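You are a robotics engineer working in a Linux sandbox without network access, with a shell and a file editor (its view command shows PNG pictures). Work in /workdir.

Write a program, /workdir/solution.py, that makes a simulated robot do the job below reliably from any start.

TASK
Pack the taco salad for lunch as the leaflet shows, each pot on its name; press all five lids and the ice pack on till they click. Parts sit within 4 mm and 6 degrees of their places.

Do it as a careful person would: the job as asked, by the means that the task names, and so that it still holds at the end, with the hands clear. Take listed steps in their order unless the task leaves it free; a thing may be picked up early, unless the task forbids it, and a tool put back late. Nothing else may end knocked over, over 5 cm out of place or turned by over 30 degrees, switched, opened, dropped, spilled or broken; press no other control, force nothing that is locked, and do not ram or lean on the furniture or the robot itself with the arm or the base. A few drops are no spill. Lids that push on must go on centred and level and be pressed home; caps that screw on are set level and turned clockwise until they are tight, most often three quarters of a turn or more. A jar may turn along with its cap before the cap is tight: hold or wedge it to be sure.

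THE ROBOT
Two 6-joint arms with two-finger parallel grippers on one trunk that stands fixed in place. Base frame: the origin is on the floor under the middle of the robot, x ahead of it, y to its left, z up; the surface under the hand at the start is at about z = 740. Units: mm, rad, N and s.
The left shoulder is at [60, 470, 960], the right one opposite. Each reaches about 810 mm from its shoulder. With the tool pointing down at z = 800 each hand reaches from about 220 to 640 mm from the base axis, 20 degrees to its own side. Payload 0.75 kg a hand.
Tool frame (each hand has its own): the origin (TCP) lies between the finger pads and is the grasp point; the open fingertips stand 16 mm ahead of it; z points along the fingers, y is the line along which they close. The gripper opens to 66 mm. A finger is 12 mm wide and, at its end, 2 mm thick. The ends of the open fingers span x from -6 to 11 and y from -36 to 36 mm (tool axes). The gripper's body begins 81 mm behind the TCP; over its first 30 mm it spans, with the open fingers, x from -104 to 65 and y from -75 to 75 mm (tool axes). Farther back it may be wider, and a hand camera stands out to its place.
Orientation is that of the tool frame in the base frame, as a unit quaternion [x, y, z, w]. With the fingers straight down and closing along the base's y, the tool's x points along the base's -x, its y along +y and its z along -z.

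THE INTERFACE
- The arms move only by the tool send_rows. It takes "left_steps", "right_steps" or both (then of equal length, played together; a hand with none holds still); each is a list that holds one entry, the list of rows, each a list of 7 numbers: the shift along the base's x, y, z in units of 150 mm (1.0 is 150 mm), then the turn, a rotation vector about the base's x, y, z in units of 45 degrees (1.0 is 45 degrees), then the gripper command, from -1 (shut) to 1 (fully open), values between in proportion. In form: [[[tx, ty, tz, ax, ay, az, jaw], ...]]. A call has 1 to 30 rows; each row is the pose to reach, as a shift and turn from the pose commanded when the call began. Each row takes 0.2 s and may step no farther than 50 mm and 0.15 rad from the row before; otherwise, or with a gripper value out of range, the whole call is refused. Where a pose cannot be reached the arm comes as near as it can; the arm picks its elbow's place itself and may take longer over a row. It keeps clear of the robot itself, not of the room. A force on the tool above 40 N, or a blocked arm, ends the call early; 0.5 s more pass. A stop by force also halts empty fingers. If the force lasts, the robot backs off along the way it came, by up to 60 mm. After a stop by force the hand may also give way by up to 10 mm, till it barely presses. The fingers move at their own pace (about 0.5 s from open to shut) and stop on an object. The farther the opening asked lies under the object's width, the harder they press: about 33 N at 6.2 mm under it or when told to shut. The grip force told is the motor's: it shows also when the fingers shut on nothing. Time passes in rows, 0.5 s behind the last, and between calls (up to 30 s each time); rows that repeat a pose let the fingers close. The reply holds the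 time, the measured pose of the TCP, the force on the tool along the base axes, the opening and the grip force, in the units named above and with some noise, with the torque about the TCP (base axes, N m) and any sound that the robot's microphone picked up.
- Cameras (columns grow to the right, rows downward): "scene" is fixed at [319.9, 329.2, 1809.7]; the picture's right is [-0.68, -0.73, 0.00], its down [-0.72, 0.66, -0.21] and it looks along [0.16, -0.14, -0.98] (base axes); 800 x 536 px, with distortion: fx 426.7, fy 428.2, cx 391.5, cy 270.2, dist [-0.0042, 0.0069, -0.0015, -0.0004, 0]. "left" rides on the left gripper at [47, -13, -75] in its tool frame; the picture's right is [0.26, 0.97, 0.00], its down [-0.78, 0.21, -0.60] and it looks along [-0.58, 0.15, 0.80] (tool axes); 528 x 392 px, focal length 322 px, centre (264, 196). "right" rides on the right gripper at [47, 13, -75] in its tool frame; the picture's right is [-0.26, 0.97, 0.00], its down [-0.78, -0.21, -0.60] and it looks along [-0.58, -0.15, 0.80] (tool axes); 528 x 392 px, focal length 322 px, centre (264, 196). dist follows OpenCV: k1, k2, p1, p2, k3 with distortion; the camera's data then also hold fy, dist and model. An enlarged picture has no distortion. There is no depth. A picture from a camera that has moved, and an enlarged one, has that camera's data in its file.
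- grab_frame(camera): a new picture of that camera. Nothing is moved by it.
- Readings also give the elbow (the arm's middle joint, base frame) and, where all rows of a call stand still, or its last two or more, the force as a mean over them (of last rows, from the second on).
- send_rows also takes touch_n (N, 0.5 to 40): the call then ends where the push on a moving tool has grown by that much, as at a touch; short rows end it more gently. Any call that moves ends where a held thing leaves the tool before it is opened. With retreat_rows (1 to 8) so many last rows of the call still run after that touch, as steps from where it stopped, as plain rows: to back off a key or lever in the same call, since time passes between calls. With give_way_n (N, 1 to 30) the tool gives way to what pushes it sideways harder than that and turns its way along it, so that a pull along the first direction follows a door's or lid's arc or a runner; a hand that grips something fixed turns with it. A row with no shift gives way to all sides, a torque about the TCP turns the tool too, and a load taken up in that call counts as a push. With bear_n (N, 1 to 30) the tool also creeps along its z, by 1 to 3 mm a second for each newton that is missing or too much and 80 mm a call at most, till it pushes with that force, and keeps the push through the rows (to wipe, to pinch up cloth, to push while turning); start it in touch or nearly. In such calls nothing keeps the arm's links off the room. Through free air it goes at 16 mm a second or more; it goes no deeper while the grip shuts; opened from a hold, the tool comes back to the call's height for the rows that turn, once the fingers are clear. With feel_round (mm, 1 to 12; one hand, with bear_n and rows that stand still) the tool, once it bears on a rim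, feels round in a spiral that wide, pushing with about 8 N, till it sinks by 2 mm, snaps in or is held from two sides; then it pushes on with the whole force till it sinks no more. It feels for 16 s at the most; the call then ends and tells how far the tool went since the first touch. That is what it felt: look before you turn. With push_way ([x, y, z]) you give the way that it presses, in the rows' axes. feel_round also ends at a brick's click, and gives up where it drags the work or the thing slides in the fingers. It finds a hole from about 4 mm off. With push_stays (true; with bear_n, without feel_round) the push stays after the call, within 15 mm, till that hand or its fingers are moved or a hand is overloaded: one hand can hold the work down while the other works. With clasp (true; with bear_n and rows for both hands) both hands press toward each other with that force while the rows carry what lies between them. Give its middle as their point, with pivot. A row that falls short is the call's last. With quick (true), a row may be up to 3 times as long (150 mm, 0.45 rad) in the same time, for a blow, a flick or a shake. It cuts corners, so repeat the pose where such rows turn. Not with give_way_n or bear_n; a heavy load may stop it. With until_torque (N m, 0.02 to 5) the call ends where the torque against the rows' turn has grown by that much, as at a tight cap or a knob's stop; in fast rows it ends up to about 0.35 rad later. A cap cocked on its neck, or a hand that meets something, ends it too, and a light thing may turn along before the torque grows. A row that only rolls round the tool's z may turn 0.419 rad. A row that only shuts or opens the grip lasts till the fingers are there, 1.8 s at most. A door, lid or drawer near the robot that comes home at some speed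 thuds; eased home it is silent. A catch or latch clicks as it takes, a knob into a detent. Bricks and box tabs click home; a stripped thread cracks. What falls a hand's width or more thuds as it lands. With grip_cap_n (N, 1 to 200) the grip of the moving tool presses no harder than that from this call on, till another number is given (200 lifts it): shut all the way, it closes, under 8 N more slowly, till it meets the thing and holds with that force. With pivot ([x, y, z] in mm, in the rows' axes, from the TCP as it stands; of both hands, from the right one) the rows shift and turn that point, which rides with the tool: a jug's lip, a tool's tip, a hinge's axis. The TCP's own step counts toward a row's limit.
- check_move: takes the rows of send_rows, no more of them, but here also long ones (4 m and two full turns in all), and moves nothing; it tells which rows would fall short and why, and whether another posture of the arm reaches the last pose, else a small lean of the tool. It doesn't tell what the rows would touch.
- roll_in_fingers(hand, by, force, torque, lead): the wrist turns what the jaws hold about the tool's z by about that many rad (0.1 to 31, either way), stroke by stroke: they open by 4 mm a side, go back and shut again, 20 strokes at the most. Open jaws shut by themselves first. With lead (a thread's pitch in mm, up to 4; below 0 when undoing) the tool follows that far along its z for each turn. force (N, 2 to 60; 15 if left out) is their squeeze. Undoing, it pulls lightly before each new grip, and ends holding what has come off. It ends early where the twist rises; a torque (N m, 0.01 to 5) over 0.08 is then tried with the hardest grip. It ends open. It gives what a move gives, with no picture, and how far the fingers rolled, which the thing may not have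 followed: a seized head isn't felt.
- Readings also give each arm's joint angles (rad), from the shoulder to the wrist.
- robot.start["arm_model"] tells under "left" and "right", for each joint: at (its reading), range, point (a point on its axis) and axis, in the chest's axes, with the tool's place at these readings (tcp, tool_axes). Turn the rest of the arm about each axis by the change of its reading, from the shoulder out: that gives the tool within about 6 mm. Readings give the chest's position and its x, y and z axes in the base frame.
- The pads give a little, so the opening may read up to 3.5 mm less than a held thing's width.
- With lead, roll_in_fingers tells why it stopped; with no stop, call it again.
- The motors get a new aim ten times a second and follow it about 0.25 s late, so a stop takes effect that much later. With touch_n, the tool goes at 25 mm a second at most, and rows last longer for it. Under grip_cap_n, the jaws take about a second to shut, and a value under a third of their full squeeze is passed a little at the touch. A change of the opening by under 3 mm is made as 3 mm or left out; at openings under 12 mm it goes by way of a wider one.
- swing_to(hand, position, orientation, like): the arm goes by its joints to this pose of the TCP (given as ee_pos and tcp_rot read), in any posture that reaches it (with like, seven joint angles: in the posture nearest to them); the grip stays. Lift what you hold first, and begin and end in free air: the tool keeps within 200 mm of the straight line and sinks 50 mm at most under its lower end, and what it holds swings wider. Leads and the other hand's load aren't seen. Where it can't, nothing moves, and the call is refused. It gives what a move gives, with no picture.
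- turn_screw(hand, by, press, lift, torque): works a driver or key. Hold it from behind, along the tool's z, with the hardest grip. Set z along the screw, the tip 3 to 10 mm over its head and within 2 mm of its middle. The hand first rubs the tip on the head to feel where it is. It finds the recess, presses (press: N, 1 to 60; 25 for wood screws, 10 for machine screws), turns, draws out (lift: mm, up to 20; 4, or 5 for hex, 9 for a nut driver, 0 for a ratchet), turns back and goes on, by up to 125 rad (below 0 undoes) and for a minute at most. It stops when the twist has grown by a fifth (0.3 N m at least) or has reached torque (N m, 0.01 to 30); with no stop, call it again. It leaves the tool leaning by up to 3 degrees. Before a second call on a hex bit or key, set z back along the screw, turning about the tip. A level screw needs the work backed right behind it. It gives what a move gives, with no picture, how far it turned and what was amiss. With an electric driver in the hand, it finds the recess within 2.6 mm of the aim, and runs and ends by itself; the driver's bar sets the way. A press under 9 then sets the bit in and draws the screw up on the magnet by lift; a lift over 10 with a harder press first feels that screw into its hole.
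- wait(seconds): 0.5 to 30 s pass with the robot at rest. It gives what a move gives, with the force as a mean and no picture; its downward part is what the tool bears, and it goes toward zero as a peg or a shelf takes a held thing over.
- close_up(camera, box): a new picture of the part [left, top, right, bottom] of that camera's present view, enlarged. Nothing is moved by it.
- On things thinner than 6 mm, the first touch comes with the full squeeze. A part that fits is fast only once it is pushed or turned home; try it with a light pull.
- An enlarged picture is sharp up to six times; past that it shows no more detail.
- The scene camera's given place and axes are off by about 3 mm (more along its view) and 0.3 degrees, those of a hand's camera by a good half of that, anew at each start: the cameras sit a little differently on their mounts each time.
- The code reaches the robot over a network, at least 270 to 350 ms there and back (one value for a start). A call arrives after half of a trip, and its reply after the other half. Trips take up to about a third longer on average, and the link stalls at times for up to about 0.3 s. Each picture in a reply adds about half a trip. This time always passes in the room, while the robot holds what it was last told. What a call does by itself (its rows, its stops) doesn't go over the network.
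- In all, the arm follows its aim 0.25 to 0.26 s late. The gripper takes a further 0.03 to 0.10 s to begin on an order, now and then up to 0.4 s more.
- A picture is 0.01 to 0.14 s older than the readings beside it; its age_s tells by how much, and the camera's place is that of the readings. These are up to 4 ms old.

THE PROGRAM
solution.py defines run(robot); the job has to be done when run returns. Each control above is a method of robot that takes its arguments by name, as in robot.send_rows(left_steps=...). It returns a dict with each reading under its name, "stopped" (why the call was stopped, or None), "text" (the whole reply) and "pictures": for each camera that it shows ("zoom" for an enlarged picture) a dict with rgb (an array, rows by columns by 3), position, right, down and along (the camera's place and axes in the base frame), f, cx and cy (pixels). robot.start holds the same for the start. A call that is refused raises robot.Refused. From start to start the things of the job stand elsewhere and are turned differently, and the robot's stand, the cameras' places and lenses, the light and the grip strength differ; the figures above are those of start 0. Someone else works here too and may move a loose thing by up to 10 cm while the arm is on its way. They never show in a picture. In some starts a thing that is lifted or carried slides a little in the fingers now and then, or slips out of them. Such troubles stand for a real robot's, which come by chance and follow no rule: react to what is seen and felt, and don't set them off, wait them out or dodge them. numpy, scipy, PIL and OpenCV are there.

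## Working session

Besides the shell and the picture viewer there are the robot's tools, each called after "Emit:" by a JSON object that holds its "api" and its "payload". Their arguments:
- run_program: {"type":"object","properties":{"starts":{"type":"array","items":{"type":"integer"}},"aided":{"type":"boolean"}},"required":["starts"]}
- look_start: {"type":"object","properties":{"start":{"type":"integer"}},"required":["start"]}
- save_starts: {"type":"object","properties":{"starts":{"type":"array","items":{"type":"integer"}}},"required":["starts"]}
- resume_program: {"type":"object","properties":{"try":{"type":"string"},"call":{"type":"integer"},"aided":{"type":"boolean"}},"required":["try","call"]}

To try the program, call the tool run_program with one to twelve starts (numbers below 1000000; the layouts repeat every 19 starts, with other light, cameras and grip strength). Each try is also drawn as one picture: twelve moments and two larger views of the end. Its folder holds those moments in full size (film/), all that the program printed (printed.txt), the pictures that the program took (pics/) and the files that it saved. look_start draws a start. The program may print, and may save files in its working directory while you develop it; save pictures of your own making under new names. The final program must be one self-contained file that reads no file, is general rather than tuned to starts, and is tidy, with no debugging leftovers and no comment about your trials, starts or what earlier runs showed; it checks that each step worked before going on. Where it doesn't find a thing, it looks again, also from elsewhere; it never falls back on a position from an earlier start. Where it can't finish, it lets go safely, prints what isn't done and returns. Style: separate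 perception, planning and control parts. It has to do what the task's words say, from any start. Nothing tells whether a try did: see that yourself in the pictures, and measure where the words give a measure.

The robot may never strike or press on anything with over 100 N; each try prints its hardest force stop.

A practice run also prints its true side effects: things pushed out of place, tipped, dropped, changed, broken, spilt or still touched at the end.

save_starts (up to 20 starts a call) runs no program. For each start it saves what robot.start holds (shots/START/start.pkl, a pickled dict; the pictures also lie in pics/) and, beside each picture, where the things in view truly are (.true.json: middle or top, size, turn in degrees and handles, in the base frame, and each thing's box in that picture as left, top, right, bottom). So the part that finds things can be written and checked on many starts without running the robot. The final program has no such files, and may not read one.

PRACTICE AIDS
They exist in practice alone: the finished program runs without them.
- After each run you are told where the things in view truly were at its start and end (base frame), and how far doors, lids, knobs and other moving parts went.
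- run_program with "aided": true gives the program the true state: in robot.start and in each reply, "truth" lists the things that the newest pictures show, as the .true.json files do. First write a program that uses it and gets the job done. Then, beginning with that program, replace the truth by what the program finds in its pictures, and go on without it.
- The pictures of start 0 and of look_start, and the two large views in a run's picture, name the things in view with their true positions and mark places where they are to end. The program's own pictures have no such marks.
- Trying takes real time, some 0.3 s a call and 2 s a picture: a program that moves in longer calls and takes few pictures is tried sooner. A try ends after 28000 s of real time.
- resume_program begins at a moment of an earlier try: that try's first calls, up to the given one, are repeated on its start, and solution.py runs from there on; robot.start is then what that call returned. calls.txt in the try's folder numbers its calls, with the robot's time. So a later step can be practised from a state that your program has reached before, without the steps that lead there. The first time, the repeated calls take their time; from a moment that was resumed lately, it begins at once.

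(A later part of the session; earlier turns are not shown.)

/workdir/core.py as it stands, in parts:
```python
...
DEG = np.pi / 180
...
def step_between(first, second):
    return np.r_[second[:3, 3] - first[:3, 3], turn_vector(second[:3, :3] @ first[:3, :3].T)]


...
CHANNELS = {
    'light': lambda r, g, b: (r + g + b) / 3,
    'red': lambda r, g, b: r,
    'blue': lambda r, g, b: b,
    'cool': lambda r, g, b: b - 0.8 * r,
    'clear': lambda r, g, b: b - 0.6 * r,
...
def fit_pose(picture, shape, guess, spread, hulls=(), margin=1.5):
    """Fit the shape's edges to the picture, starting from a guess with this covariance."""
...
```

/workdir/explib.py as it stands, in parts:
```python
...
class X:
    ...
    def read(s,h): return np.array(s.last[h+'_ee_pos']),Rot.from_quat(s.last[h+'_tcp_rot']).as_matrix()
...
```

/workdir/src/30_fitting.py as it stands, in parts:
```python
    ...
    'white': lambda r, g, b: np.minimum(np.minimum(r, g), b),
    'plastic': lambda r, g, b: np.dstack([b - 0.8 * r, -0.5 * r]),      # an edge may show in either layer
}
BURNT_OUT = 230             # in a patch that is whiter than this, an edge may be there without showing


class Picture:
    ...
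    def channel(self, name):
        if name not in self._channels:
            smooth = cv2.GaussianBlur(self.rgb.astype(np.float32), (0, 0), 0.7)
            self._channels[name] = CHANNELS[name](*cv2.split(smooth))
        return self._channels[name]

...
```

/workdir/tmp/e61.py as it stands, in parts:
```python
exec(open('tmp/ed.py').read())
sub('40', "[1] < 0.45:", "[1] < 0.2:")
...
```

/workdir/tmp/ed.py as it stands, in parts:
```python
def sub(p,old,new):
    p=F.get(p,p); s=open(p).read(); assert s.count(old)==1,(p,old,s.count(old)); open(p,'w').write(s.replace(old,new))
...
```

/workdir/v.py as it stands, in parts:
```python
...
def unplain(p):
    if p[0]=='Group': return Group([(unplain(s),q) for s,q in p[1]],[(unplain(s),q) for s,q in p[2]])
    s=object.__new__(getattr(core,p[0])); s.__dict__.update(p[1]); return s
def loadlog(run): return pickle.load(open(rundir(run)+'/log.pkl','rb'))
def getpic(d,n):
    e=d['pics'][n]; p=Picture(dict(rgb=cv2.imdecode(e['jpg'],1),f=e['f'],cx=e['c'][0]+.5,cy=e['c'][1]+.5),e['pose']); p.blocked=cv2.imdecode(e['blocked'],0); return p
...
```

Emit:
{"api": "run_program", "payload": {"starts": [161,151,164,154,157,158,162,148]}}

```text
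start 161: the program ran to its end; ended at 1583 s after 763 calls; force stops 0; side effects: none; picture: runs/035_start161/film.png
truly, at the start (base frame, mm): salad tub middle [537.0, 193.0, 785.0], turned 172.0 degrees; pot holder middle [570.0, 410.0, 759.0], turned -99.0 degrees; mince pot middle [302.0, 424.0, 768.0], turned -129.0 degrees; bean pot middle [320.0, 500.0, 768.0], turned -90.0 degrees; tomato pot middle [408.0, 498.0, 768.0], turned 86.0 degrees; cheese pot middle [390.0, 367.0, 768.0], turned 85.0 degrees; travel fork middle [281.0, 8.0, 752.0], turned 65.0 degrees; pot lid middle [401.0, 43.0, 753.0], turned -90.0 degrees; pot lid middle [401.0, -29.0, 753.0], turned -90.0 degrees; pot lid middle [402.0, -101.0, 753.0], turned -90.0 degrees; pot lid middle [402.0, -173.0, 753.0], turned -90.0 degrees; tub lid middle [560.0, -153.0, 751.0], turned -80.0 degrees; ice pack middle [317.0, -146.0, 758.0], turned -90.0 degrees; prep board middle [356.0, -66.0, 743.0], turned -90.0 degrees; prep board middle [360.0, 450.0, 743.0], turned -90.0 degrees
truly, at the end (base frame, mm): salad tub middle [354.0, 188.0, 785.0], turned -175.0 degrees; tub lid middle [354.0, 188.0, 833.0], turned 5.0 degrees; ice pack middle [317.0, -147.0, 758.0], turned -90.0 degrees; prep board middle [360.0, 450.0, 743.0], turned -90.0 degrees
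gains {'scene': 1.0, 'right': 1.0, 'left': 1.0}
Trouble: the holder is not seen where it should be
Trouble: the left arm stopped: stopped in row 8 (left hand): the held thing left the tool; the commanded pose is now the measured 
The holder has slipped out of the fingers.
Trouble: the pot lid is not seen where it should be
...
Trouble: the tub lid is not seen where it should be
Trouble: the tub lid is not seen where it should be
Not packed: ice pack
END calls 763 sim 1583.0 real 1827 cpu 90 troubles 7

start 151: the program ran to its end; ended at 1937 s after 910 calls; force stops 0; side effects: none; picture: runs/035_start151/film.png
truly, at the start (base frame, mm): salad tub middle [604.0, 149.0, 785.0], turned -89.0 degrees; pot holder middle [678.0, 405.0, 759.0], turned -90.0 degrees; mince pot middle [409.0, 344.0, 768.0], turned -152.0 degrees; bean pot middle [451.0, 416.0, 768.0], turned -172.0 degrees; tomato pot middle [530.0, 440.0, 768.0], turned -102.0 degrees; cheese pot middle [543.0, 338.0, 768.0], turned 81.0 degrees; travel fork middle [438.0, 28.0, 751.0], turned 93.0 degrees; pot lid middle [509.0, -23.0, 753.0], turned -89.0 degrees; pot lid middle [510.0, -95.0, 753.0], turned -89.0 degrees; pot lid middle [511.0, -167.0, 753.0], turned -89.0 degrees; pot lid middle [512.0, -239.0, 753.0], turned -89.0 degrees; tub lid middle [658.0, -107.0, 751.0], turned -89.0 degrees; ice pack middle [404.0, -155.0, 758.0], turned -32.0 degrees; prep board middle [465.0, -132.0, 743.0], turned -89.0 degrees; prep board middle [481.0, 400.0, 743.0], turned -102.0 degrees
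truly, at the end (base frame, mm): salad tub middle [540.0, 162.0, 785.0], turned -75.0 degrees; tub lid middle [540.0, 162.0, 833.0], turned -75.0 degrees; ice pack middle [540.0, 162.0, 850.0], turned -74.0 degrees; prep board middle [481.0, 400.0, 743.0], turned -102.0 degrees
gains {'scene': 1.0, 'right': 1.0, 'left': 1.9}
Trouble: the holder is not seen where it should be
Trouble: the left arm cannot reach that far
Trouble: the tub lid is not seen where it should be
Trouble: the tub lid is not seen where it should be
...
Trouble: the tub lid is not seen where it should be
Trouble: the tub lid is not seen where it should be
Not packed: ice pack
END calls 910 sim 1937.0 real 2107 cpu 99 troubles 7

start 164: the program ran to its end; ended at 1639 s after 774 calls; force stops 0; side effects: none; picture: runs/035_start164/film.png
truly, at the start (base frame, mm): salad tub middle [577.0, 45.0, 785.0], turned -14.0 degrees; pot holder middle [614.0, 266.0, 759.0], turned -85.0 degrees; mince pot middle [341.0, 268.0, 768.0], turned 47.0 degrees; bean pot middle [370.0, 350.0, 768.0], turned -90.0 degrees; tomato pot middle [484.0, 352.0, 768.0], turned 3.0 degrees; cheese pot middle [454.0, 213.0, 768.0], turned 160.0 degrees; travel fork middle [342.0, -92.0, 752.0], turned 80.0 degrees; pot lid middle [458.0, -122.0, 753.0], turned -90.0 degrees; pot lid middle [458.0, -194.0, 753.0], turned -90.0 degrees; pot lid middle [458.0, -266.0, 753.0], turned -90.0 degrees; pot lid middle [481.0, -344.0, 753.0], turned -48.0 degrees; tub lid middle [632.0, -301.0, 751.0], turned 82.0 degrees; ice pack middle [372.0, -348.0, 758.0], turned -73.0 degrees; prep board middle [413.0, -230.0, 743.0], turned -90.0 degrees; prep board middle [410.0, 300.0, 743.0], turned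 -90.0 degrees
truly, at the end (base frame, mm): salad tub middle [472.0, 28.0, 785.0], turned 11.0 degrees; pot holder middle [473.0, 27.0, 793.0], turned -169.0 degrees; mince pot middle [535.0, -3.0, 798.0], turned 77.0 degrees; bean pot middle [427.0, -24.0, 798.0], turned 144.0 degrees; tomato pot middle [519.0, 78.0, 798.0], turned -32.0 degrees; travel fork middle [474.0, 27.0, 809.0], turned -170.0 degrees; pot lid middle [519.0, 78.0, 816.0], turned -163.0 degrees; pot lid middle [411.0, 59.0, 816.0], turned -69.0 degrees; pot lid middle [535.0, -3.0, 816.0], turned -111.0 degrees; pot lid middle [427.0, -24.0, 816.0], turned 69.0 degrees; tub lid middle [472.0, 28.0, 833.0], turned 11.0 degrees; ice pack middle [472.0, 28.0, 845.0], turned -169.0 degrees; prep board middle [410.0, 300.0, 743.0], turned -90.0 degrees; prep board middle [413.0, -230.0, 743.0], turned -90.0 degrees
gains {'scene': 1.0, 'right': 1.0, 'left': 1.83}
Trouble: the beans pot is not seen where it should be
The lunch is packed.
END calls 774 sim 1639.2 real 1858 cpu 89 troubles 1

start 154: the program ran to its end; ended at 1368 s after 643 calls; force stops 0; side effects: none; picture: runs/035_start154/film.png
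truly, at the start (base frame, mm): salad tub middle [503.0, 49.0, 785.0], turned -98.0 degrees; pot holder middle [566.0, 305.0, 759.0], turned -90.0 degrees; mince pot middle [310.0, 224.0, 768.0], turned 28.0 degrees; bean pot middle [307.0, 347.0, 768.0], turned -149.0 degrees; tomato pot middle [430.0, 301.0, 768.0], turned -163.0 degrees; cheese pot middle [408.0, 227.0, 768.0], turned 159.0 degrees; travel fork middle [285.0, -90.0, 752.0], turned 106.0 degrees; pot lid middle [385.0, -126.0, 753.0], turned -85.0 degrees; pot lid middle [392.0, -198.0, 753.0], turned -85.0 degrees; pot lid middle [399.0, -269.0, 753.0], turned -85.0 degrees; pot lid middle [406.0, -341.0, 753.0], turned -85.0 degrees; tub lid middle [594.0, -303.0, 751.0], turned -77.0 degrees; ice pack middle [319.0, -321.0, 758.0], turned -85.0 degrees; prep board middle [351.0, -238.0, 743.0], turned -85.0 degrees; prep board middle [360.0, 300.0, 743.0], turned -90.0 degrees; lunch leaflet middle [774.0, 62.0, 873.0], turned -94.0 degrees
truly, at the end (base frame, mm): salad tub middle [366.0, 45.0, 785.0], turned -73.0 degrees; pot holder middle [366.0, 44.0, 793.0], turned -73.0 degrees; mince pot middle [391.0, 110.0, 798.0], turned 123.0 degrees; bean pot middle [422.0, 4.0, 798.0], turned -135.0 degrees; tomato pot middle [311.0, 84.0, 798.0], turned -85.0 degrees; cheese pot middle [342.0, -20.0, 798.0], turned 71.0 degrees; travel fork middle [366.0, 46.0, 809.0], turned -74.0 degrees; pot lid middle [391.0, 110.0, 816.0], turned -111.0 degrees; pot lid middle [311.0, 84.0, 816.0], turned -83.0 degrees; pot lid middle [422.0, 4.0, 816.0], turned -114.0 degrees; pot lid middle [342.0, -20.0, 816.0], turned -112.0 degrees; tub lid middle [366.0, 45.0, 833.0], turned -73.0 degrees;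 ice pack middle [365.0, 45.0, 846.0], turned -73.0 degrees; prep board middle [360.0, 300.0, 743.0], turned -90.0 degrees; prep board middle [351.0, -238.0, 743.0], turned -84.0 degrees
gains {'scene': 1.0, 'right': 1.9, 'left': 1.0}
The lunch is packed.
END calls 643 sim 1367.9 real 1577 cpu 67 troubles 0

start 157: the program ran to its end; ended at 1292 s after 645 calls; force stops 0; side effects: none; picture: runs/035_start157/film.png
truly, at the start (base frame, mm): salad tub middle [544.0, 46.0, 785.0], turned -93.0 degrees; pot holder middle [624.0, 306.0, 759.0], turned -90.0 degrees; mince pot middle [362.0, 212.0, 768.0], turned 155.0 degrees; bean pot middle [359.0, 314.0, 768.0], turned -83.0 degrees; tomato pot middle [436.0, 331.0, 768.0], turned -55.0 degrees; cheese pot middle [441.0, 203.0, 768.0], turned 128.0 degrees; travel fork middle [373.0, -164.0, 752.0], turned -90.0 degrees; pot lid middle [458.0, -122.0, 753.0], turned -90.0 degrees; pot lid middle [458.0, -194.0, 753.0], turned -90.0 degrees; pot lid middle [458.0, -266.0, 753.0], turned -90.0 degrees; pot lid middle [481.0, -344.0, 753.0], turned -38.0 degrees; tub lid middle [615.0, -195.0, 751.0], turned -90.0 degrees; ice pack middle [350.0, -299.0, 758.0], turned 11.0 degrees; prep board middle [413.0, -230.0, 743.0], turned -90.0 degrees; prep board middle [424.0, 298.0, 743.0], turned -83.0 degrees
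truly, at the end (base frame, mm): salad tub middle [379.0, 41.0, 785.0], turned -92.0 degrees; pot holder middle [380.0, 41.0, 793.0], turned -92.0 degrees; mince pot middle [425.0, 94.0, 798.0], turned -118.0 degrees; bean pot middle [419.0, -16.0, 798.0], turned -63.0 degrees; tomato pot middle [341.0, 97.0, 798.0], turned -8.0 degrees; cheese pot middle [336.0, -12.0, 798.0], turned 38.0 degrees; travel fork middle [381.0, 42.0, 809.0], turned -93.0 degrees; pot lid middle [341.0, 97.0, 816.0], turned -120.0 degrees; pot lid middle [425.0, 94.0, 816.0], turned -61.0 degrees; pot lid middle [336.0, -12.0, 816.0], turned 13.0 degrees; pot lid middle [419.0, -16.0, 816.0], turned -100.0 degrees; tub lid middle [379.0, 41.0, 833.0], turned -92.0 degrees; ice pack middle [379.0, 41.0, 845.0], turned 88.0 degrees; prep board middle [424.0, 298.0, 743.0], turned -83.0 degrees; prep board middle [411.0, -227.0, 743.0], turned -90.0 degrees
gains {'scene': 1.0, 'right': 1.83, 'left': 1.0}
Trouble: the pot lid is not seen where it should be
The lunch is packed.
END calls 645 sim 1291.7 real 1525 cpu 68 troubles 1

start 158: the program ran to its end; ended at 1375 s after 639 calls; force stops 0; side effects: none; picture: runs/035_start158/film.png
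truly, at the start (base frame, mm): salad tub middle [532.0, 50.0, 785.0], turned 101.0 degrees; pot holder middle [588.0, 296.0, 759.0], turned -88.0 degrees; mince pot middle [319.0, 271.0, 766.0], turned -4.0 degrees; bean pot middle [345.0, 358.0, 768.0], turned -30.0 degrees; tomato pot middle [376.0, 198.0, 768.0], turned -117.0 degrees; cheese pot middle [453.0, 226.0, 768.0], turned 56.0 degrees; travel fork middle [346.0, -124.0, 752.0], turned -71.0 degrees; pot lid middle [452.0, -121.0, 753.0], turned -88.0 degrees; pot lid middle [454.0, -193.0, 753.0], turned -88.0 degrees; pot lid middle [465.0, -261.0, 753.0], turned -92.0 degrees; pot lid middle [459.0, -337.0, 753.0], turned -88.0 degrees; tub lid middle [608.0, -207.0, 751.0], turned -90.0 degrees; ice pack middle [336.0, -316.0, 758.0], turned -65.0 degrees; prep board middle [410.0, 300.0, 743.0], turned -90.0 degrees; prep board middle [410.0, -230.0, 743.0], turned -88.0 degrees
truly, at the end (base frame, mm): salad tub middle [375.0, 57.0, 785.0], turned 91.0 degrees; pot holder middle [375.0, 57.0, 793.0], turned -89.0 degrees; mince pot middle [416.0, 112.0, 798.0], turned 31.0 degrees; bean pot middle [417.0, 3.0, 798.0], turned -47.0 degrees; tomato pot middle [332.0, 111.0, 798.0], turned 3.0 degrees; cheese pot middle [333.0, 2.0, 798.0], turned -34.0 degrees; pot lid middle [416.0, 112.0, 816.0], turned -57.0 degrees; tub lid middle [375.0, 57.0, 833.0], turned -89.0 degrees; ice pack middle [375.0, 57.0, 845.0], turned -89.0 degrees; prep board middle [410.0, 300.0, 743.0], turned -90.0 degrees; prep board middle [410.0, -230.0, 743.0], turned -88.0 degrees
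gains {'scene': 1.0, 'right': 1.9, 'left': 1.0}
Trouble: the holder is not seen where it should be
The lunch is packed.
END calls 639 sim 1374.6 real 1598 cpu 67 troubles 1

start 162: the program ran to its end; ended at 1377 s after 694 calls; force stops 0; side effects: none; picture: runs/035_start162/film.png
truly, at the start (base frame, mm): salad tub middle [543.0, 34.0, 785.0], turned -4.0 degrees; pot holder middle [558.0, 294.0, 759.0], turned -96.0 degrees; mince pot middle [313.0, 241.0, 768.0], turned -95.0 degrees; bean pot middle [322.0, 340.0, 768.0], turned -95.0 degrees; tomato pot middle [394.0, 326.0, 768.0], turned -141.0 degrees; cheese pot middle [410.0, 249.0, 768.0], turned 90.0 degrees; travel fork middle [299.0, -121.0, 752.0], turned 97.0 degrees; pot lid middle [415.0, -117.0, 753.0], turned -90.0 degrees; pot lid middle [415.0, -189.0, 753.0], turned -90.0 degrees; pot lid middle [415.0, -261.0, 753.0], turned -90.0 degrees; pot lid middle [415.0, -333.0, 753.0], turned -90.0 degrees; tub lid middle [565.0, -180.0, 751.0], turned -94.0 degrees; ice pack middle [330.0, -305.0, 758.0], turned -90.0 degrees; prep board middle [370.0, -225.0, 743.0], turned -90.0 degrees; prep board middle [357.0, 287.0, 743.0], turned -95.0 degrees
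truly, at the end (base frame, mm): salad tub middle [353.0, 41.0, 785.0], turned -4.0 degrees; tub lid middle [353.0, 41.0, 833.0], turned 176.0 degrees; ice pack middle [353.0, 41.0, 846.0], turned 176.0 degrees; prep board middle [357.0, 287.0, 743.0], turned -95.0 degrees; prep board middle [370.0, -225.0, 743.0], turned -90.0 degrees
gains {'scene': 1.9, 'right': 1.0, 'left': 1.0}
Trouble: the pot lid is not seen where it should be
The lunch is packed.
END calls 694 sim 1376.7 real 1614 cpu 89 troubles 1

start 148: the program ran to its end; ended at 1247 s after 615 calls; force stops 0; side effects: none; picture: runs/035_start148/film.png
truly, at the start (base frame, mm): salad tub middle [501.0, -68.0, 785.0], turned -89.0 degrees; pot holder middle [575.0, 173.0, 759.0], turned -93.0 degrees; mince pot middle [325.0, 116.0, 768.0], turned -163.0 degrees; bean pot middle [335.0, 221.0, 768.0], turned -80.0 degrees; tomato pot middle [430.0, 255.0, 768.0], turned 109.0 degrees; cheese pot middle [411.0, 113.0, 768.0], turned 108.0 degrees; travel fork middle [322.0, -222.0, 752.0], turned 107.0 degrees; pot lid middle [408.0, -222.0, 753.0], turned -90.0 degrees; pot lid middle [408.0, -294.0, 753.0], turned -90.0 degrees; pot lid middle [408.0, -366.0, 753.0], turned -90.0 degrees; pot lid middle [461.0, -444.0, 751.0], turned 8.0 degrees; tub lid middle [565.0, -295.0, 751.0], turned -90.0 degrees; ice pack middle [311.0, -377.0, 758.0], turned -116.0 degrees; prep board middle [360.0, 200.0, 743.0], turned -90.0 degrees; prep board middle [363.0, -330.0, 743.0], turned -90.0 degrees
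truly, at the end (base frame, mm): salad tub middle [327.0, -30.0, 785.0], turned -87.0 degrees; pot holder middle [327.0, -31.0, 793.0], turned -88.0 degrees; mince pot middle [368.0, 25.0, 798.0], turned -54.0 degrees; bean pot middle [371.0, -84.0, 798.0], turned -83.0 degrees; tomato pot middle [283.0, 21.0, 798.0], turned 112.0 degrees; cheese pot middle [287.0, -88.0, 798.0], turned 52.0 degrees; travel fork middle [328.0, -31.0, 809.0], turned -88.0 degrees; pot lid middle [368.0, 25.0, 816.0], turned -82.0 degrees; pot lid middle [283.0, 21.0, 816.0], turned -85.0 degrees; pot lid middle [371.0, -84.0, 816.0], turned -42.0 degrees; pot lid middle [287.0, -88.0, 816.0], turned -19.0 degrees; tub lid middle [327.0, -30.0, 833.0], turned -87.0 degrees; ice pack middle [327.0, -30.0, 845.0], turned -88.0 degrees; prep board middle [363.0, -330.0, 743.0], turned -90.0 degrees; prep board middle [360.0, 200.0, 743.0], turned -90.0 degrees
gains {'scene': 1.63, 'right': 1.0, 'left': 1.0}
The lunch is packed.
END calls 615 sim 1246.4 real 1472 cpu 69 troubles 0
```

```bash
cd /workdir; for s in 161 151; do echo == $s; grep -E "see tub lid|^Trouble|STEP.*(ice|tub lid)|see holder False|see pot lid False" runs/035_start$s/trace.txt | cut -c1-130 | tail -42; done
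```

```text
== 161
   #11 see tub lid True *223/225 [ 3.9  6.   2.1 -0.7 -2.6 -0.1] -> [563.4 -153.3 740.0 y100 t0.0]
   #11 see tub lid True *223/225 [-0.2  0.4  0.2 -0.  -0.1 -0. ] -> [563.3 -153.2 740.0 y100 t0.0]
   #13 see tub lid True *186/186 [ 0.7 -0.4  0.5 -0.2 -0.1 -0.2] -> [563.3 -153.0 740.0 y100 t0.0]
   #13 see tub lid True *186/186 [ 0.  -0.1  0.2 -0.1 -0.1 -0.1] -> [563.3 -153.0 740.0 y100 t0.0]
   #16 see tub lid True *201/202 [-0.3  1.9  1.3  0.3  0.  -0. ] -> [563.3 -152.8 740.0 y100 t0.0]
   #16 see tub lid True *201/202 [-0.2  0.2  0.6  0.2  0.  -0. ] -> [563.3 -152.8 740.0 y100 t0.0]
   #18 see tub lid True *258/260 [-2.   1.9  2.9  0.1 -0.1  0.2] -> [561.2 -153.2 740.0 y100 t0.0]
   #18 see tub lid True *258/260 [-0.5  0.   0.6 -0.  -0.   0. ] -> [561.0 -153.1 740.0 y100 t0.0]
Trouble: the holder is not seen where it should be
Trouble: the left arm stopped: stopped in row 8 (left hand): the held thing left the tool; the commanded pose is now the measured 
   #82 see tub lid True 299/300  -> [561.7 -154.4 740.0 y100 t0.0]
Trouble: the pot lid is not seen where it should be
   #347 see tub lid True 299/300  -> [562.2 -154.5 740.0 y100 t0.0]
   #347 see pot lid False 0/69 12/69 7/73  -> [404.0 -30.8 744.1 y0 t0.1]
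Trouble: the pot lid is not seen where it should be
   #382 see tub lid True 299/300  -> [562.2 -154.4 740.0 y100 t0.0]
Trouble: the pot lid cannot be put in as it is held
   #529 see tub lid True 299/300  -> [562.5 -155.0 740.0 y100 t0.0]
STEP #655 t 1347 carry tub lid
   #665 see tub lid True *270/273 [-3.9  4.8  0.6  0.3  0.2  0.2] -> [561.3 -155.3 740.0 y100 t0.0]
   #668 see tub lid True *90/97 94/96 [ 0.9  0.5 -0.   0.1  0.1 -0.1] -> [561.4 -155.2 740.0 y100 t0.0]
   #678 see tub lid(held) True 60/67 60/67 *65/67 [-0.2 -1.1  0.3  1.1  1.1  1.4] -> [560.8 -155.6 763.7 y101 t1.6]
   #684 see tub lid(held) True *63/66 62/65 62/65 [ 0.5  0.1 -0.3 -0.   0.4  0.1] -> [356.4 186.9 834.2 y-175 t0.5]
   #695 see tub lid(held) True *62/67 64/68 63/68 [ 0.4  0.2 -0.  -1.   0.1 -0.1] -> [358.0 187.7 823.5 y-175 t0.1]
STEP #699 t 1442 inspect tub lid
   #701 see tub lid True *255/256 [-1.9 -1.2 -0.5 -0.4  0.2 -0.1] -> [356.9 187.5 823.5 y-175 t0.3]
STEP #701 t 1446 press tub lid
   #706 see tub lid False 102/194 102/194  -> [357.1 186.9 821.5 y-175 t0.0]
Trouble: the tub lid is not seen where it should be
   #713 see tub lid True 212/213  -> [357.1 186.9 821.5 y-175 t0.0]
STEP #713 t 1467 press tub lid
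   #715 see tub lid True *133/192 134/192 [-0.1 -0.2  0.7  0.2  0.3  0. ] -> [357.1 186.7 821.6 y-175 t0.1]
   #717 see tub lid True *103/113 103/113 [ 0.  -0.2  0.2  0.2  0.3 -0.1] -> [357.2 186.5 821.6 y-175 t0.2]
STEP #730 t 1504 carry ice pack
   #748 see tub lid False 22/79 33/79  -> [357.3 186.5 820.5 y-175 t0.0]
Trouble: the tub lid is not seen where it should be
== 151
   #659 see tub lid True *70/79 79/81 [-0.5 -0.1 -1.1 -0.1 -0.   0.1] -> [657.9 -111.2 740.0 y91 t0.0]
   #669 see tub lid(held) True *39/40 [ 1.2  0.6 -0.9 -0.1  0.6 -0.1] -> [656.9 -110.4 760.1 y91 t1.0]
   #674 see tub lid(held) True *39/40 [-0.1  0.6 -0.5 -0.2 -0.4  0.2] -> [473.9 -56.9 761.9 y151 t0.2]
STEP #685 t 1462 carry tub lid
   #695 see tub lid True *109/160 108/161 [ 1.8 -2.8  4.4  0.1  0.9  0.2] -> [476.9 -59.6 750.0 y150 t0.8]
   #698 see tub lid True *97/120 97/119 [ 2.  -1.9 -0.5  0.2 -0.1  0.7] -> [478.2 -60.8 749.6 y151 t0.7]
Trouble: the left arm cannot reach that far
   #712 see tub lid True 150/172 150/172  -> [478.2 -60.8 749.6 y151 t0.7]
STEP #712 t 1516 carry tub lid
   #719 see tub lid False 100/199 105/199  -> [478.2 -60.8 749.5 y151 t0.7]
Trouble: the tub lid is not seen where it should be
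   #727 see tub lid True 150/172 149/172  -> [478.2 -60.8 749.5 y151 t0.7]
STEP #727 t 1548 carry tub lid
   #734 see tub lid True *134/196 152/196 [-0.8  1.4  1.6  0.4 -0.1  0.3] -> [478.1 -60.6 749.7 y151 t0.8]
   #737 see tub lid True *121/146 121/146 [ 0.1 -0.5 -0.2 -0.1 -0.3  0. ] -> [478.1 -60.7 749.6 y151 t0.7]
   #745 see tub lid(held) True *105/126 106/127 106/127 [ 0.4 -1.3  0.1 -0.3 -0.2 -0.8] -> [479.2 -61.6 773.1 y150 t0.4]
   #750 see tub lid(held) True *81/127 72/126 84/127 [ 0.1 -0.6 -0.3 -0.3 -0.  -0.1] -> [541.0 160.1 836.0 y105 t0.1]
   #759 see tub lid(held) True *86/127 86/127 86/127 [ 0.3 -0.7 -0.6 -0.2  0.2 -0. ] -> [540.5 160.3 823.4 y105 t0.2]
STEP #762 t 1625 inspect tub lid
   #764 see tub lid True *148/199 148/198 150/198 [-1.7 -0.9 -0.7  1.1  1.   0.6] -> [539.7 159.3 823.1 y106 t1.0]
STEP #764 t 1629 press tub lid
   #766 see tub lid True *117/200 118/201 [ 0.6 -0.4 -0.1  0.1 -0.1 -0.3] -> [539.8 159.5 822.1 y105 t0.0]
   #768 see tub lid True *110/116 [-1.1  0.7  1.7  0.   0.6 -0.1] -> [539.2 160.1 822.4 y105 t0.2]
STEP #781 t 1661 carry ice pack
STEP #812 t 1733 carry ice pack
   #832 see tub lid False 46/98 46/98  -> [539.3 160.1 821.1 y105 t0.0]
Trouble: the tub lid is not seen where it should be
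   #853 see tub lid True 196/198  -> [539.3 160.1 821.1 y105 t0.0]
STEP #853 t 1814 carry ice pack
   #871 see tub lid True *46/77 52/76 [-1.3  1.4  0.7  0.  -0.2  0. ] -> [538.9 160.4 821.1 y105 t0.0]
   #873 see tub lid True *23/28 [-0.3  0.2 -0.  -0.1 -0.1  0.1] -> [538.7 160.4 821.1 y105 t0.1]
STEP #887 t 1888 inspect ice pack
   #890 see tub lid False 18/124 18/124  -> [538.7 160.4 821.1 y105 t0.1]
Trouble: the tub lid is not seen where it should be
   #897 see tub lid True 180/180  -> [538.7 160.4 821.1 y105 t0.1]
STEP #897 t 1904 inspect ice pack
   #899 see tub lid False 61/122 61/122  -> [538.7 160.4 821.1 y105 t0.1]
Trouble: the tub lid is not seen where it should be
   #906 see tub lid True 180/180  -> [538.7 160.4 821.1 y105 t0.1]
STEP #906 t 1920 inspect ice pack
   #908 see tub lid False 62/124 62/124  -> [538.7 160.4 821.1 y105 t0.1]
Trouble: the tub lid is not seen where it should be
```

```bash
cd /workdir && ./r tmp/pts.py 035_161:706 035_161:748 035_161:715 035_151:832 035_151:890 035_151:899 "name=tub lid" which=0 k=1 cols=3
```

```text
(no output)
```

View /workdir/tmp/sheet.png

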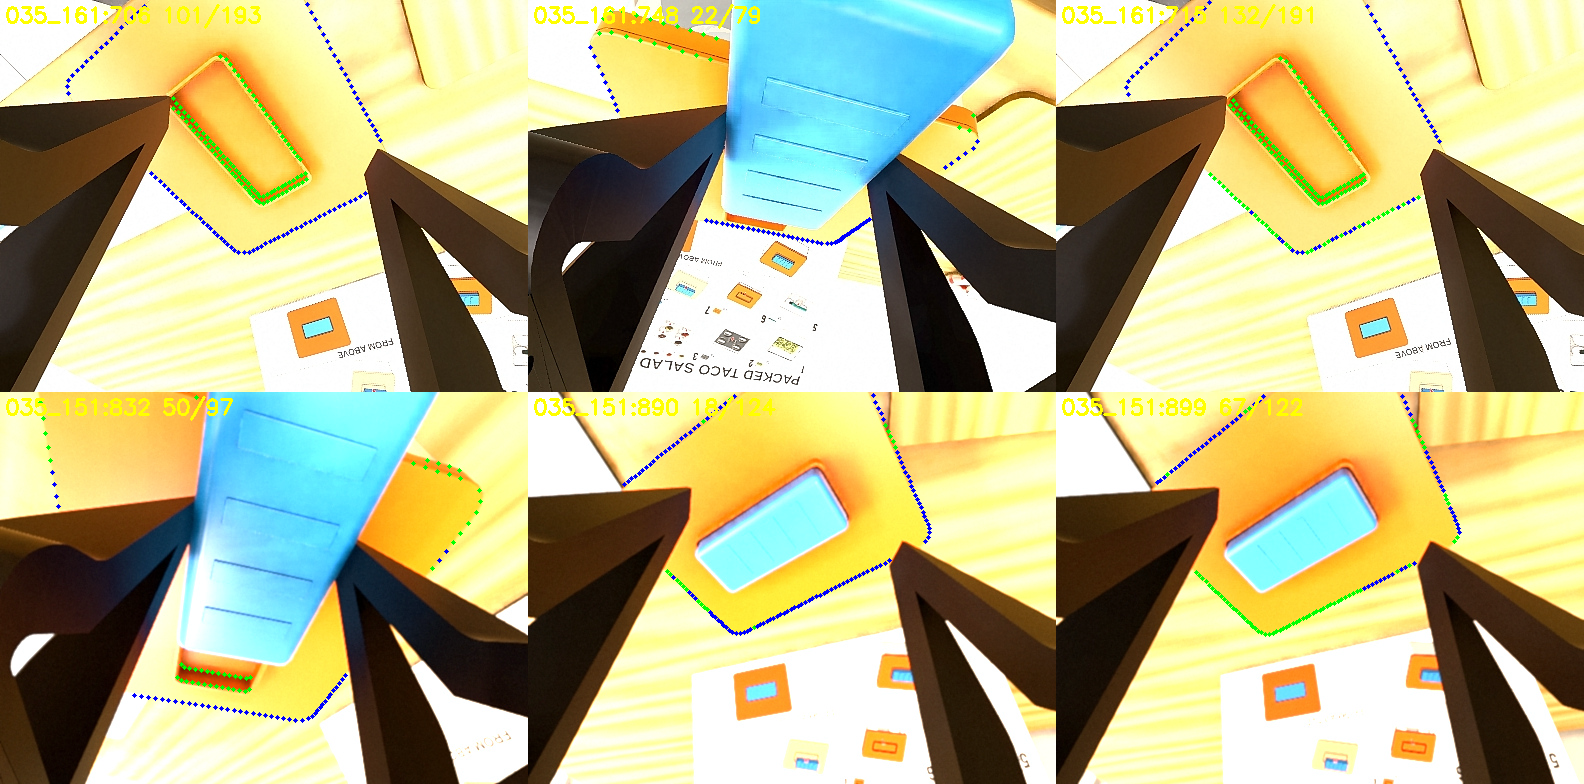

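```bash
cd /workdir && cat > tmp/t64.py <<'E'
from v import *
import core
V={'base':CHANNELS['orange'],
   'a':lambda r,g,b: np.dstack([V['base'](r,g,b), r-(g+b)/2]),
   'b':lambda r,g,b: np.dstack([V['base'](r,g,b), 1.5*(r-(g+b)/2)]),
   'c':lambda r,g,b: np.dstack([V['base'](r,g,b), 2*r-g-b]),
   'd':lambda r,g,b: np.dstack([V['base'](r,g,b), r-b])}
res={k:[] for k in V}; tags=[]
for run in ['035_161','035_151','035_164','035_154','035_157','035_158','034_153','034_152']:
    d=loadlog(run); done=set()
    for e in d['fits']:
        if e[1]!='tub lid' or e[0] in done or not d['pics'][e[0]]['state'] or e[8]<20: continue
        done.add(e[0]); p=getpic(d,e[0])
        if not p.overexposed: continue
        p.pose=e[9]; sh=unplain(pickle.loads(e[2])); tags.append((run,e[0]))
        for k,fn in V.items():
            core.CHANNELS['orange']=fn; p._channels.pop('orange',None)
            f=fit_pose(p,sh,e[3],e[4],e[5]); s=step_between(e[3],f.pose); res[k].append((f.support,np.linalg.norm(s[:3]),np.linalg.norm(s[3:])/DEG))
for k,a in res.items():
    a=np.array(a); print(k,len(a),'support',np.percentile(a[:,0],[0,5,25,50]),'move',np.percentile(a[:,1],[50,90,100]),'turn',np.percentile(a[:,2],[50,90,100]))
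for i in np.argsort(np.array(res['base'])[:,0])[:10]: print(tags[i],*[np.array(res[k][i][:2]) for k in V])
E
timeout 550 ./r tmp/t64.py; grep -B7 -m1 "^Trouble" runs/035_start161/trace.txt | cut -c1-150; grep -B4 -E "^Trouble: the pot lid" runs/035_start161/trace.txt | cut -c1-150
```

```text
base 88 support [ 0.15  0.49  0.78  0.88] move [  1.08   2.89  14.33] turn [ 0.38  0.92  7.66]
a 88 support [ 0.69  0.82  0.91  0.96] move [  1.05   3.17  14.29] turn [ 0.41  0.92  7.56]
b 88 support [ 0.82  0.86  0.93  0.97] move [  1.06   3.17  14.31] turn [ 0.4   0.92  7.59]
c 88 support [ 0.83  0.86  0.93  0.96] move [  1.18   3.28  14.34] turn [ 0.41  0.94  7.58]
d 88 support [ 0.84  0.89  0.94  0.97] move [  1.07   3.2   14.24] turn [ 0.37  0.85  7.53]
('035_151', 890) [ 0.15  1.41] [ 0.77  1.22] [ 0.83  1.26] [ 0.85  1.24] [ 0.92  0.86]
('035_161', 748) [ 0.28  0.4 ] [ 0.92  0.39] [ 0.97  0.36] [ 0.99  0.35] [ 0.97  0.42]
('035_151', 832) [ 0.46  1.21] [ 0.82  1.22] [ 0.89  1.25] [ 0.84  1.22] [ 0.89  1.23]
('035_151', 899) [ 0.48  1.18] [ 0.69  1.04] [ 0.82  1.28] [ 0.86  1.27] [ 0.92  0.79]
('035_151', 908) [ 0.48  1.32] [ 0.73  1.14] [ 0.82  1.23] [ 0.86  1.21] [ 0.9   0.88]
('035_151', 719) [ 0.5   2.66] [ 0.91  2.22] [ 0.93  2.36] [ 0.94  2.36] [ 0.92  1.82]
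('035_151', 871) [ 0.51  2.1 ] [ 0.91  3.92] [ 0.91  3.89] [ 0.92  4.04] [ 0.93  3.38]
('035_161', 706) [ 0.53  0.86] [ 0.85  1.47] [ 0.89  1.71] [ 0.9   1.78] [ 0.92  1.87]
('035_151', 766) [ 0.58  0.67] [ 0.9   0.31] [ 0.9   0.34] [ 0.88  0.33] [ 0.91  0.43]
('034_152', 766) [ 0.61  0.39] [ 0.82  0.86] [ 0.93  0.91] [ 0.93  0.93] [ 0.96  0.78]
   #55 see holder True *114/122 [-0.2 -0.2 -0.3  0.  -0.   0.1] -> [572.3 408.9 740.0 y-99 t0.0]
  #57 l set z 772.6 err [ 0.2 -0.3  0.1 -0.2 -0.1 -0. ] F [-1.5  0.7  1.7]
  #58 l low z 767.5 err [-0.1  0.1  0.9  0.   0.1 -0.2] F [-2.3  0.4  0. ]
  #59 l low z 759.6 err [-0.   0.2 -1.  -0.1  0.2 -0.3] F [ 1.4  0.4 -0.3]
  #60 l shut -> 11.2
   #62 see holder(held) True *21/26 21/26 21/26 [-0.1  0.  -0.   0.1 -0.1  0.3] -> [571.1 408.9 761.5 y-99 t0.4]
   #67 see holder(held) False 6/14 7/14 4/16  -> [357.8 188.0 837.1 y-175 t0.1]
Trouble: the holder is not seen where it should be
STEP #332 t 696 carry pot lid
 PLAN pot lid [403.8 -30.9 744.9 y0 t0.0] left cost 1.5 lean 12 pt (0, 0, 7) head -60 stop False cpu 0.7
   #334 see pot lid True *38/43 [-0.2  0.6 -0.8  0.2  0.   0. ] -> [404.0 -30.8 744.1 y0 t0.1]
   #337 see pot lid None 14/30  -> [404.0 -30.8 744.1 y0 t0.1]
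Trouble: the pot lid is not seen where it should be
--
  #356 l low z 770.2 err [-0.4 -0.1  0.3 -0.1  0.1  0.1] F [-0.3 -0.2  1.3]
  #357 l low z 762.7 err [-0.1  0.2 -1.2  0.  -0.1 -0.3] F [ 1.7 -2.5 -0.4]
  #358 l shut -> 52.8
   #360 see pot lid(held) False 12/23 7/34 27/40  -> [373.8 25.2 769.0 y-1 t0.1]
Trouble: the pot lid is not seen where it should be
--
   #506 see pot lid(held) True *58/59 [ 0.1 -0.9  0.3  0.  -0.  -0. ] -> [403.9 -175.5 769.7 y2 t0.1]
   #510 see pot lid(held) True *57/59 57/59 57/59 [-0.  -0.2  0.2 -0.  -0.2  0. ] -> [353.0 19.8 856.1 y35 t0.4]
   #510 see holder True *184/211 184/211 [-0.8  4.   0.2  0.1  0.4  0.7] -> [359.5 187.1 773.6 y-174 t0.0]
   #510 see beans pot True *40/40 [ 0.1  0.8 -0.2 -0.1  0.  -0. ] -> [309.1 139.7 776.5 y-114 t0.0]
Trouble: the pot lid cannot be put in as it is held
```

```bash
cd /workdir && cat > tmp/e62.py <<'E'
exec(open('tmp/ed.py').read())
sub('30', "      # an edge may show in either layer\n}\n", "      # an edge may show in either layer\n}\nOVEREXPOSED_CHANNELS = {**CHANNELS, 'orange': lambda r, g, b: np.dstack([CHANNELS['orange'](r, g, b), r - b])}\n")
sub('30', "            self._channels[name] = CHANNELS[name](*cv2.split(smooth))", "            self._channels[name] = (OVEREXPOSED_CHANNELS if self.overexposed else CHANNELS)[name](*cv2.split(smooth))")
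E
python3 tmp/e62.py && grep -n "'orange'" src/*.py | cut -c1-150 && sed -n 5,50p src/30_fitting.py && ./build.sh dev exp5.py
```

```text
src/20_shapes.py:212:        edges = [*self.silhouette(eye, 'orange', -1, 15), level_edges(top, facing(top, eye) > 0.2, 'light', -1, 6),
src/20_shapes.py:213:                 level_edges(outer, facing(outer, eye) > 0.2, 'orange', 1, 8)]
src/20_shapes.py:216:            edges.append(level_edges(inner, facing(inner, eye) < -0.2, 'orange', sign, 8))
src/20_shapes.py:228:        return self.silhouette(eye, 'orange', -1, 15, spacing=4)
src/30_fitting.py:13:    'orange': lambda r, g, b: 400 * (r - g) / (r + g + 20),
src/30_fitting.py:18:OVEREXPOSED_CHANNELS = {**CHANNELS, 'orange': lambda r, g, b: np.dstack([CHANNELS['orange'](r, g, b), r - b])}
# =====================================================================================================

CHANNELS = {
    'light': lambda r, g, b: (r + g + b) / 3,
    'red': lambda r, g, b: r,
    'blue': lambda r, g, b: b,
    'cool': lambda r, g, b: b - 0.8 * r,
    'clear': lambda r, g, b: b - 0.6 * r,
    'orange': lambda r, g, b: 400 * (r - g) / (r + g + 20),
    'teal': lambda r, g, b: g - r,
    'white': lambda r, g, b: np.minimum(np.minimum(r, g), b),
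    'plastic': lambda r, g, b: np.dstack([b - 0.8 * r, -0.5 * r]),      # an edge may show in either layer
}
OVEREXPOSED_CHANNELS = {**CHANNELS, 'orange': lambda r, g, b: np.dstack([CHANNELS['orange'](r, g, b), r - b])}
BURNT_OUT = 230             # in a patch that is whiter than this, an edge may be there without showing


class Picture:
    """An undistorted picture with its camera's pose, and the hulls that are known to block its view."""

    def __init__(self, shot, pose=None):
        self.rgb = np.asarray(shot['rgb'])
        if pose is None:
            pose = pose_of(shot['position'], orthonormal(np.transpose([shot['right'], shot['down'], shot['along']])))
        self.pose = self.told = pose
        self.carrier = self.mount = None
        self.rough = False          # whether it is good for finding things alone, not for refining their poses
        self.overexposed = np.mean(self.rgb[..., 0] >= 250) > 0.2
        self.focal = shot['f']
        self.centre = np.array([shot['cx'], shot['cy']]) - 0.5
        self.blocked = np.zeros(self.rgb.shape[:2], np.uint8)
        self._channels = {}

    def fix_to(self, carrier):
        """Note the frame on which the camera rides, so that the picture can follow corrections to it."""
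        self.carrier, self.mount = carrier, inverse(carrier.pose) @ self.pose
        return self

    def channel(self, name):
        if name not in self._channels:
            smooth = cv2.GaussianBlur(self.rgb.astype(np.float32), (0, 0), 0.7)
            self._channels[name] = (OVEREXPOSED_CHANNELS if self.overexposed else CHANNELS)[name](*cv2.split(smooth))
        return self._channels[name]

    def project(self, points):
        local = (points - self.pose[:3, 3]) @ self.pose[:3, :3]
```

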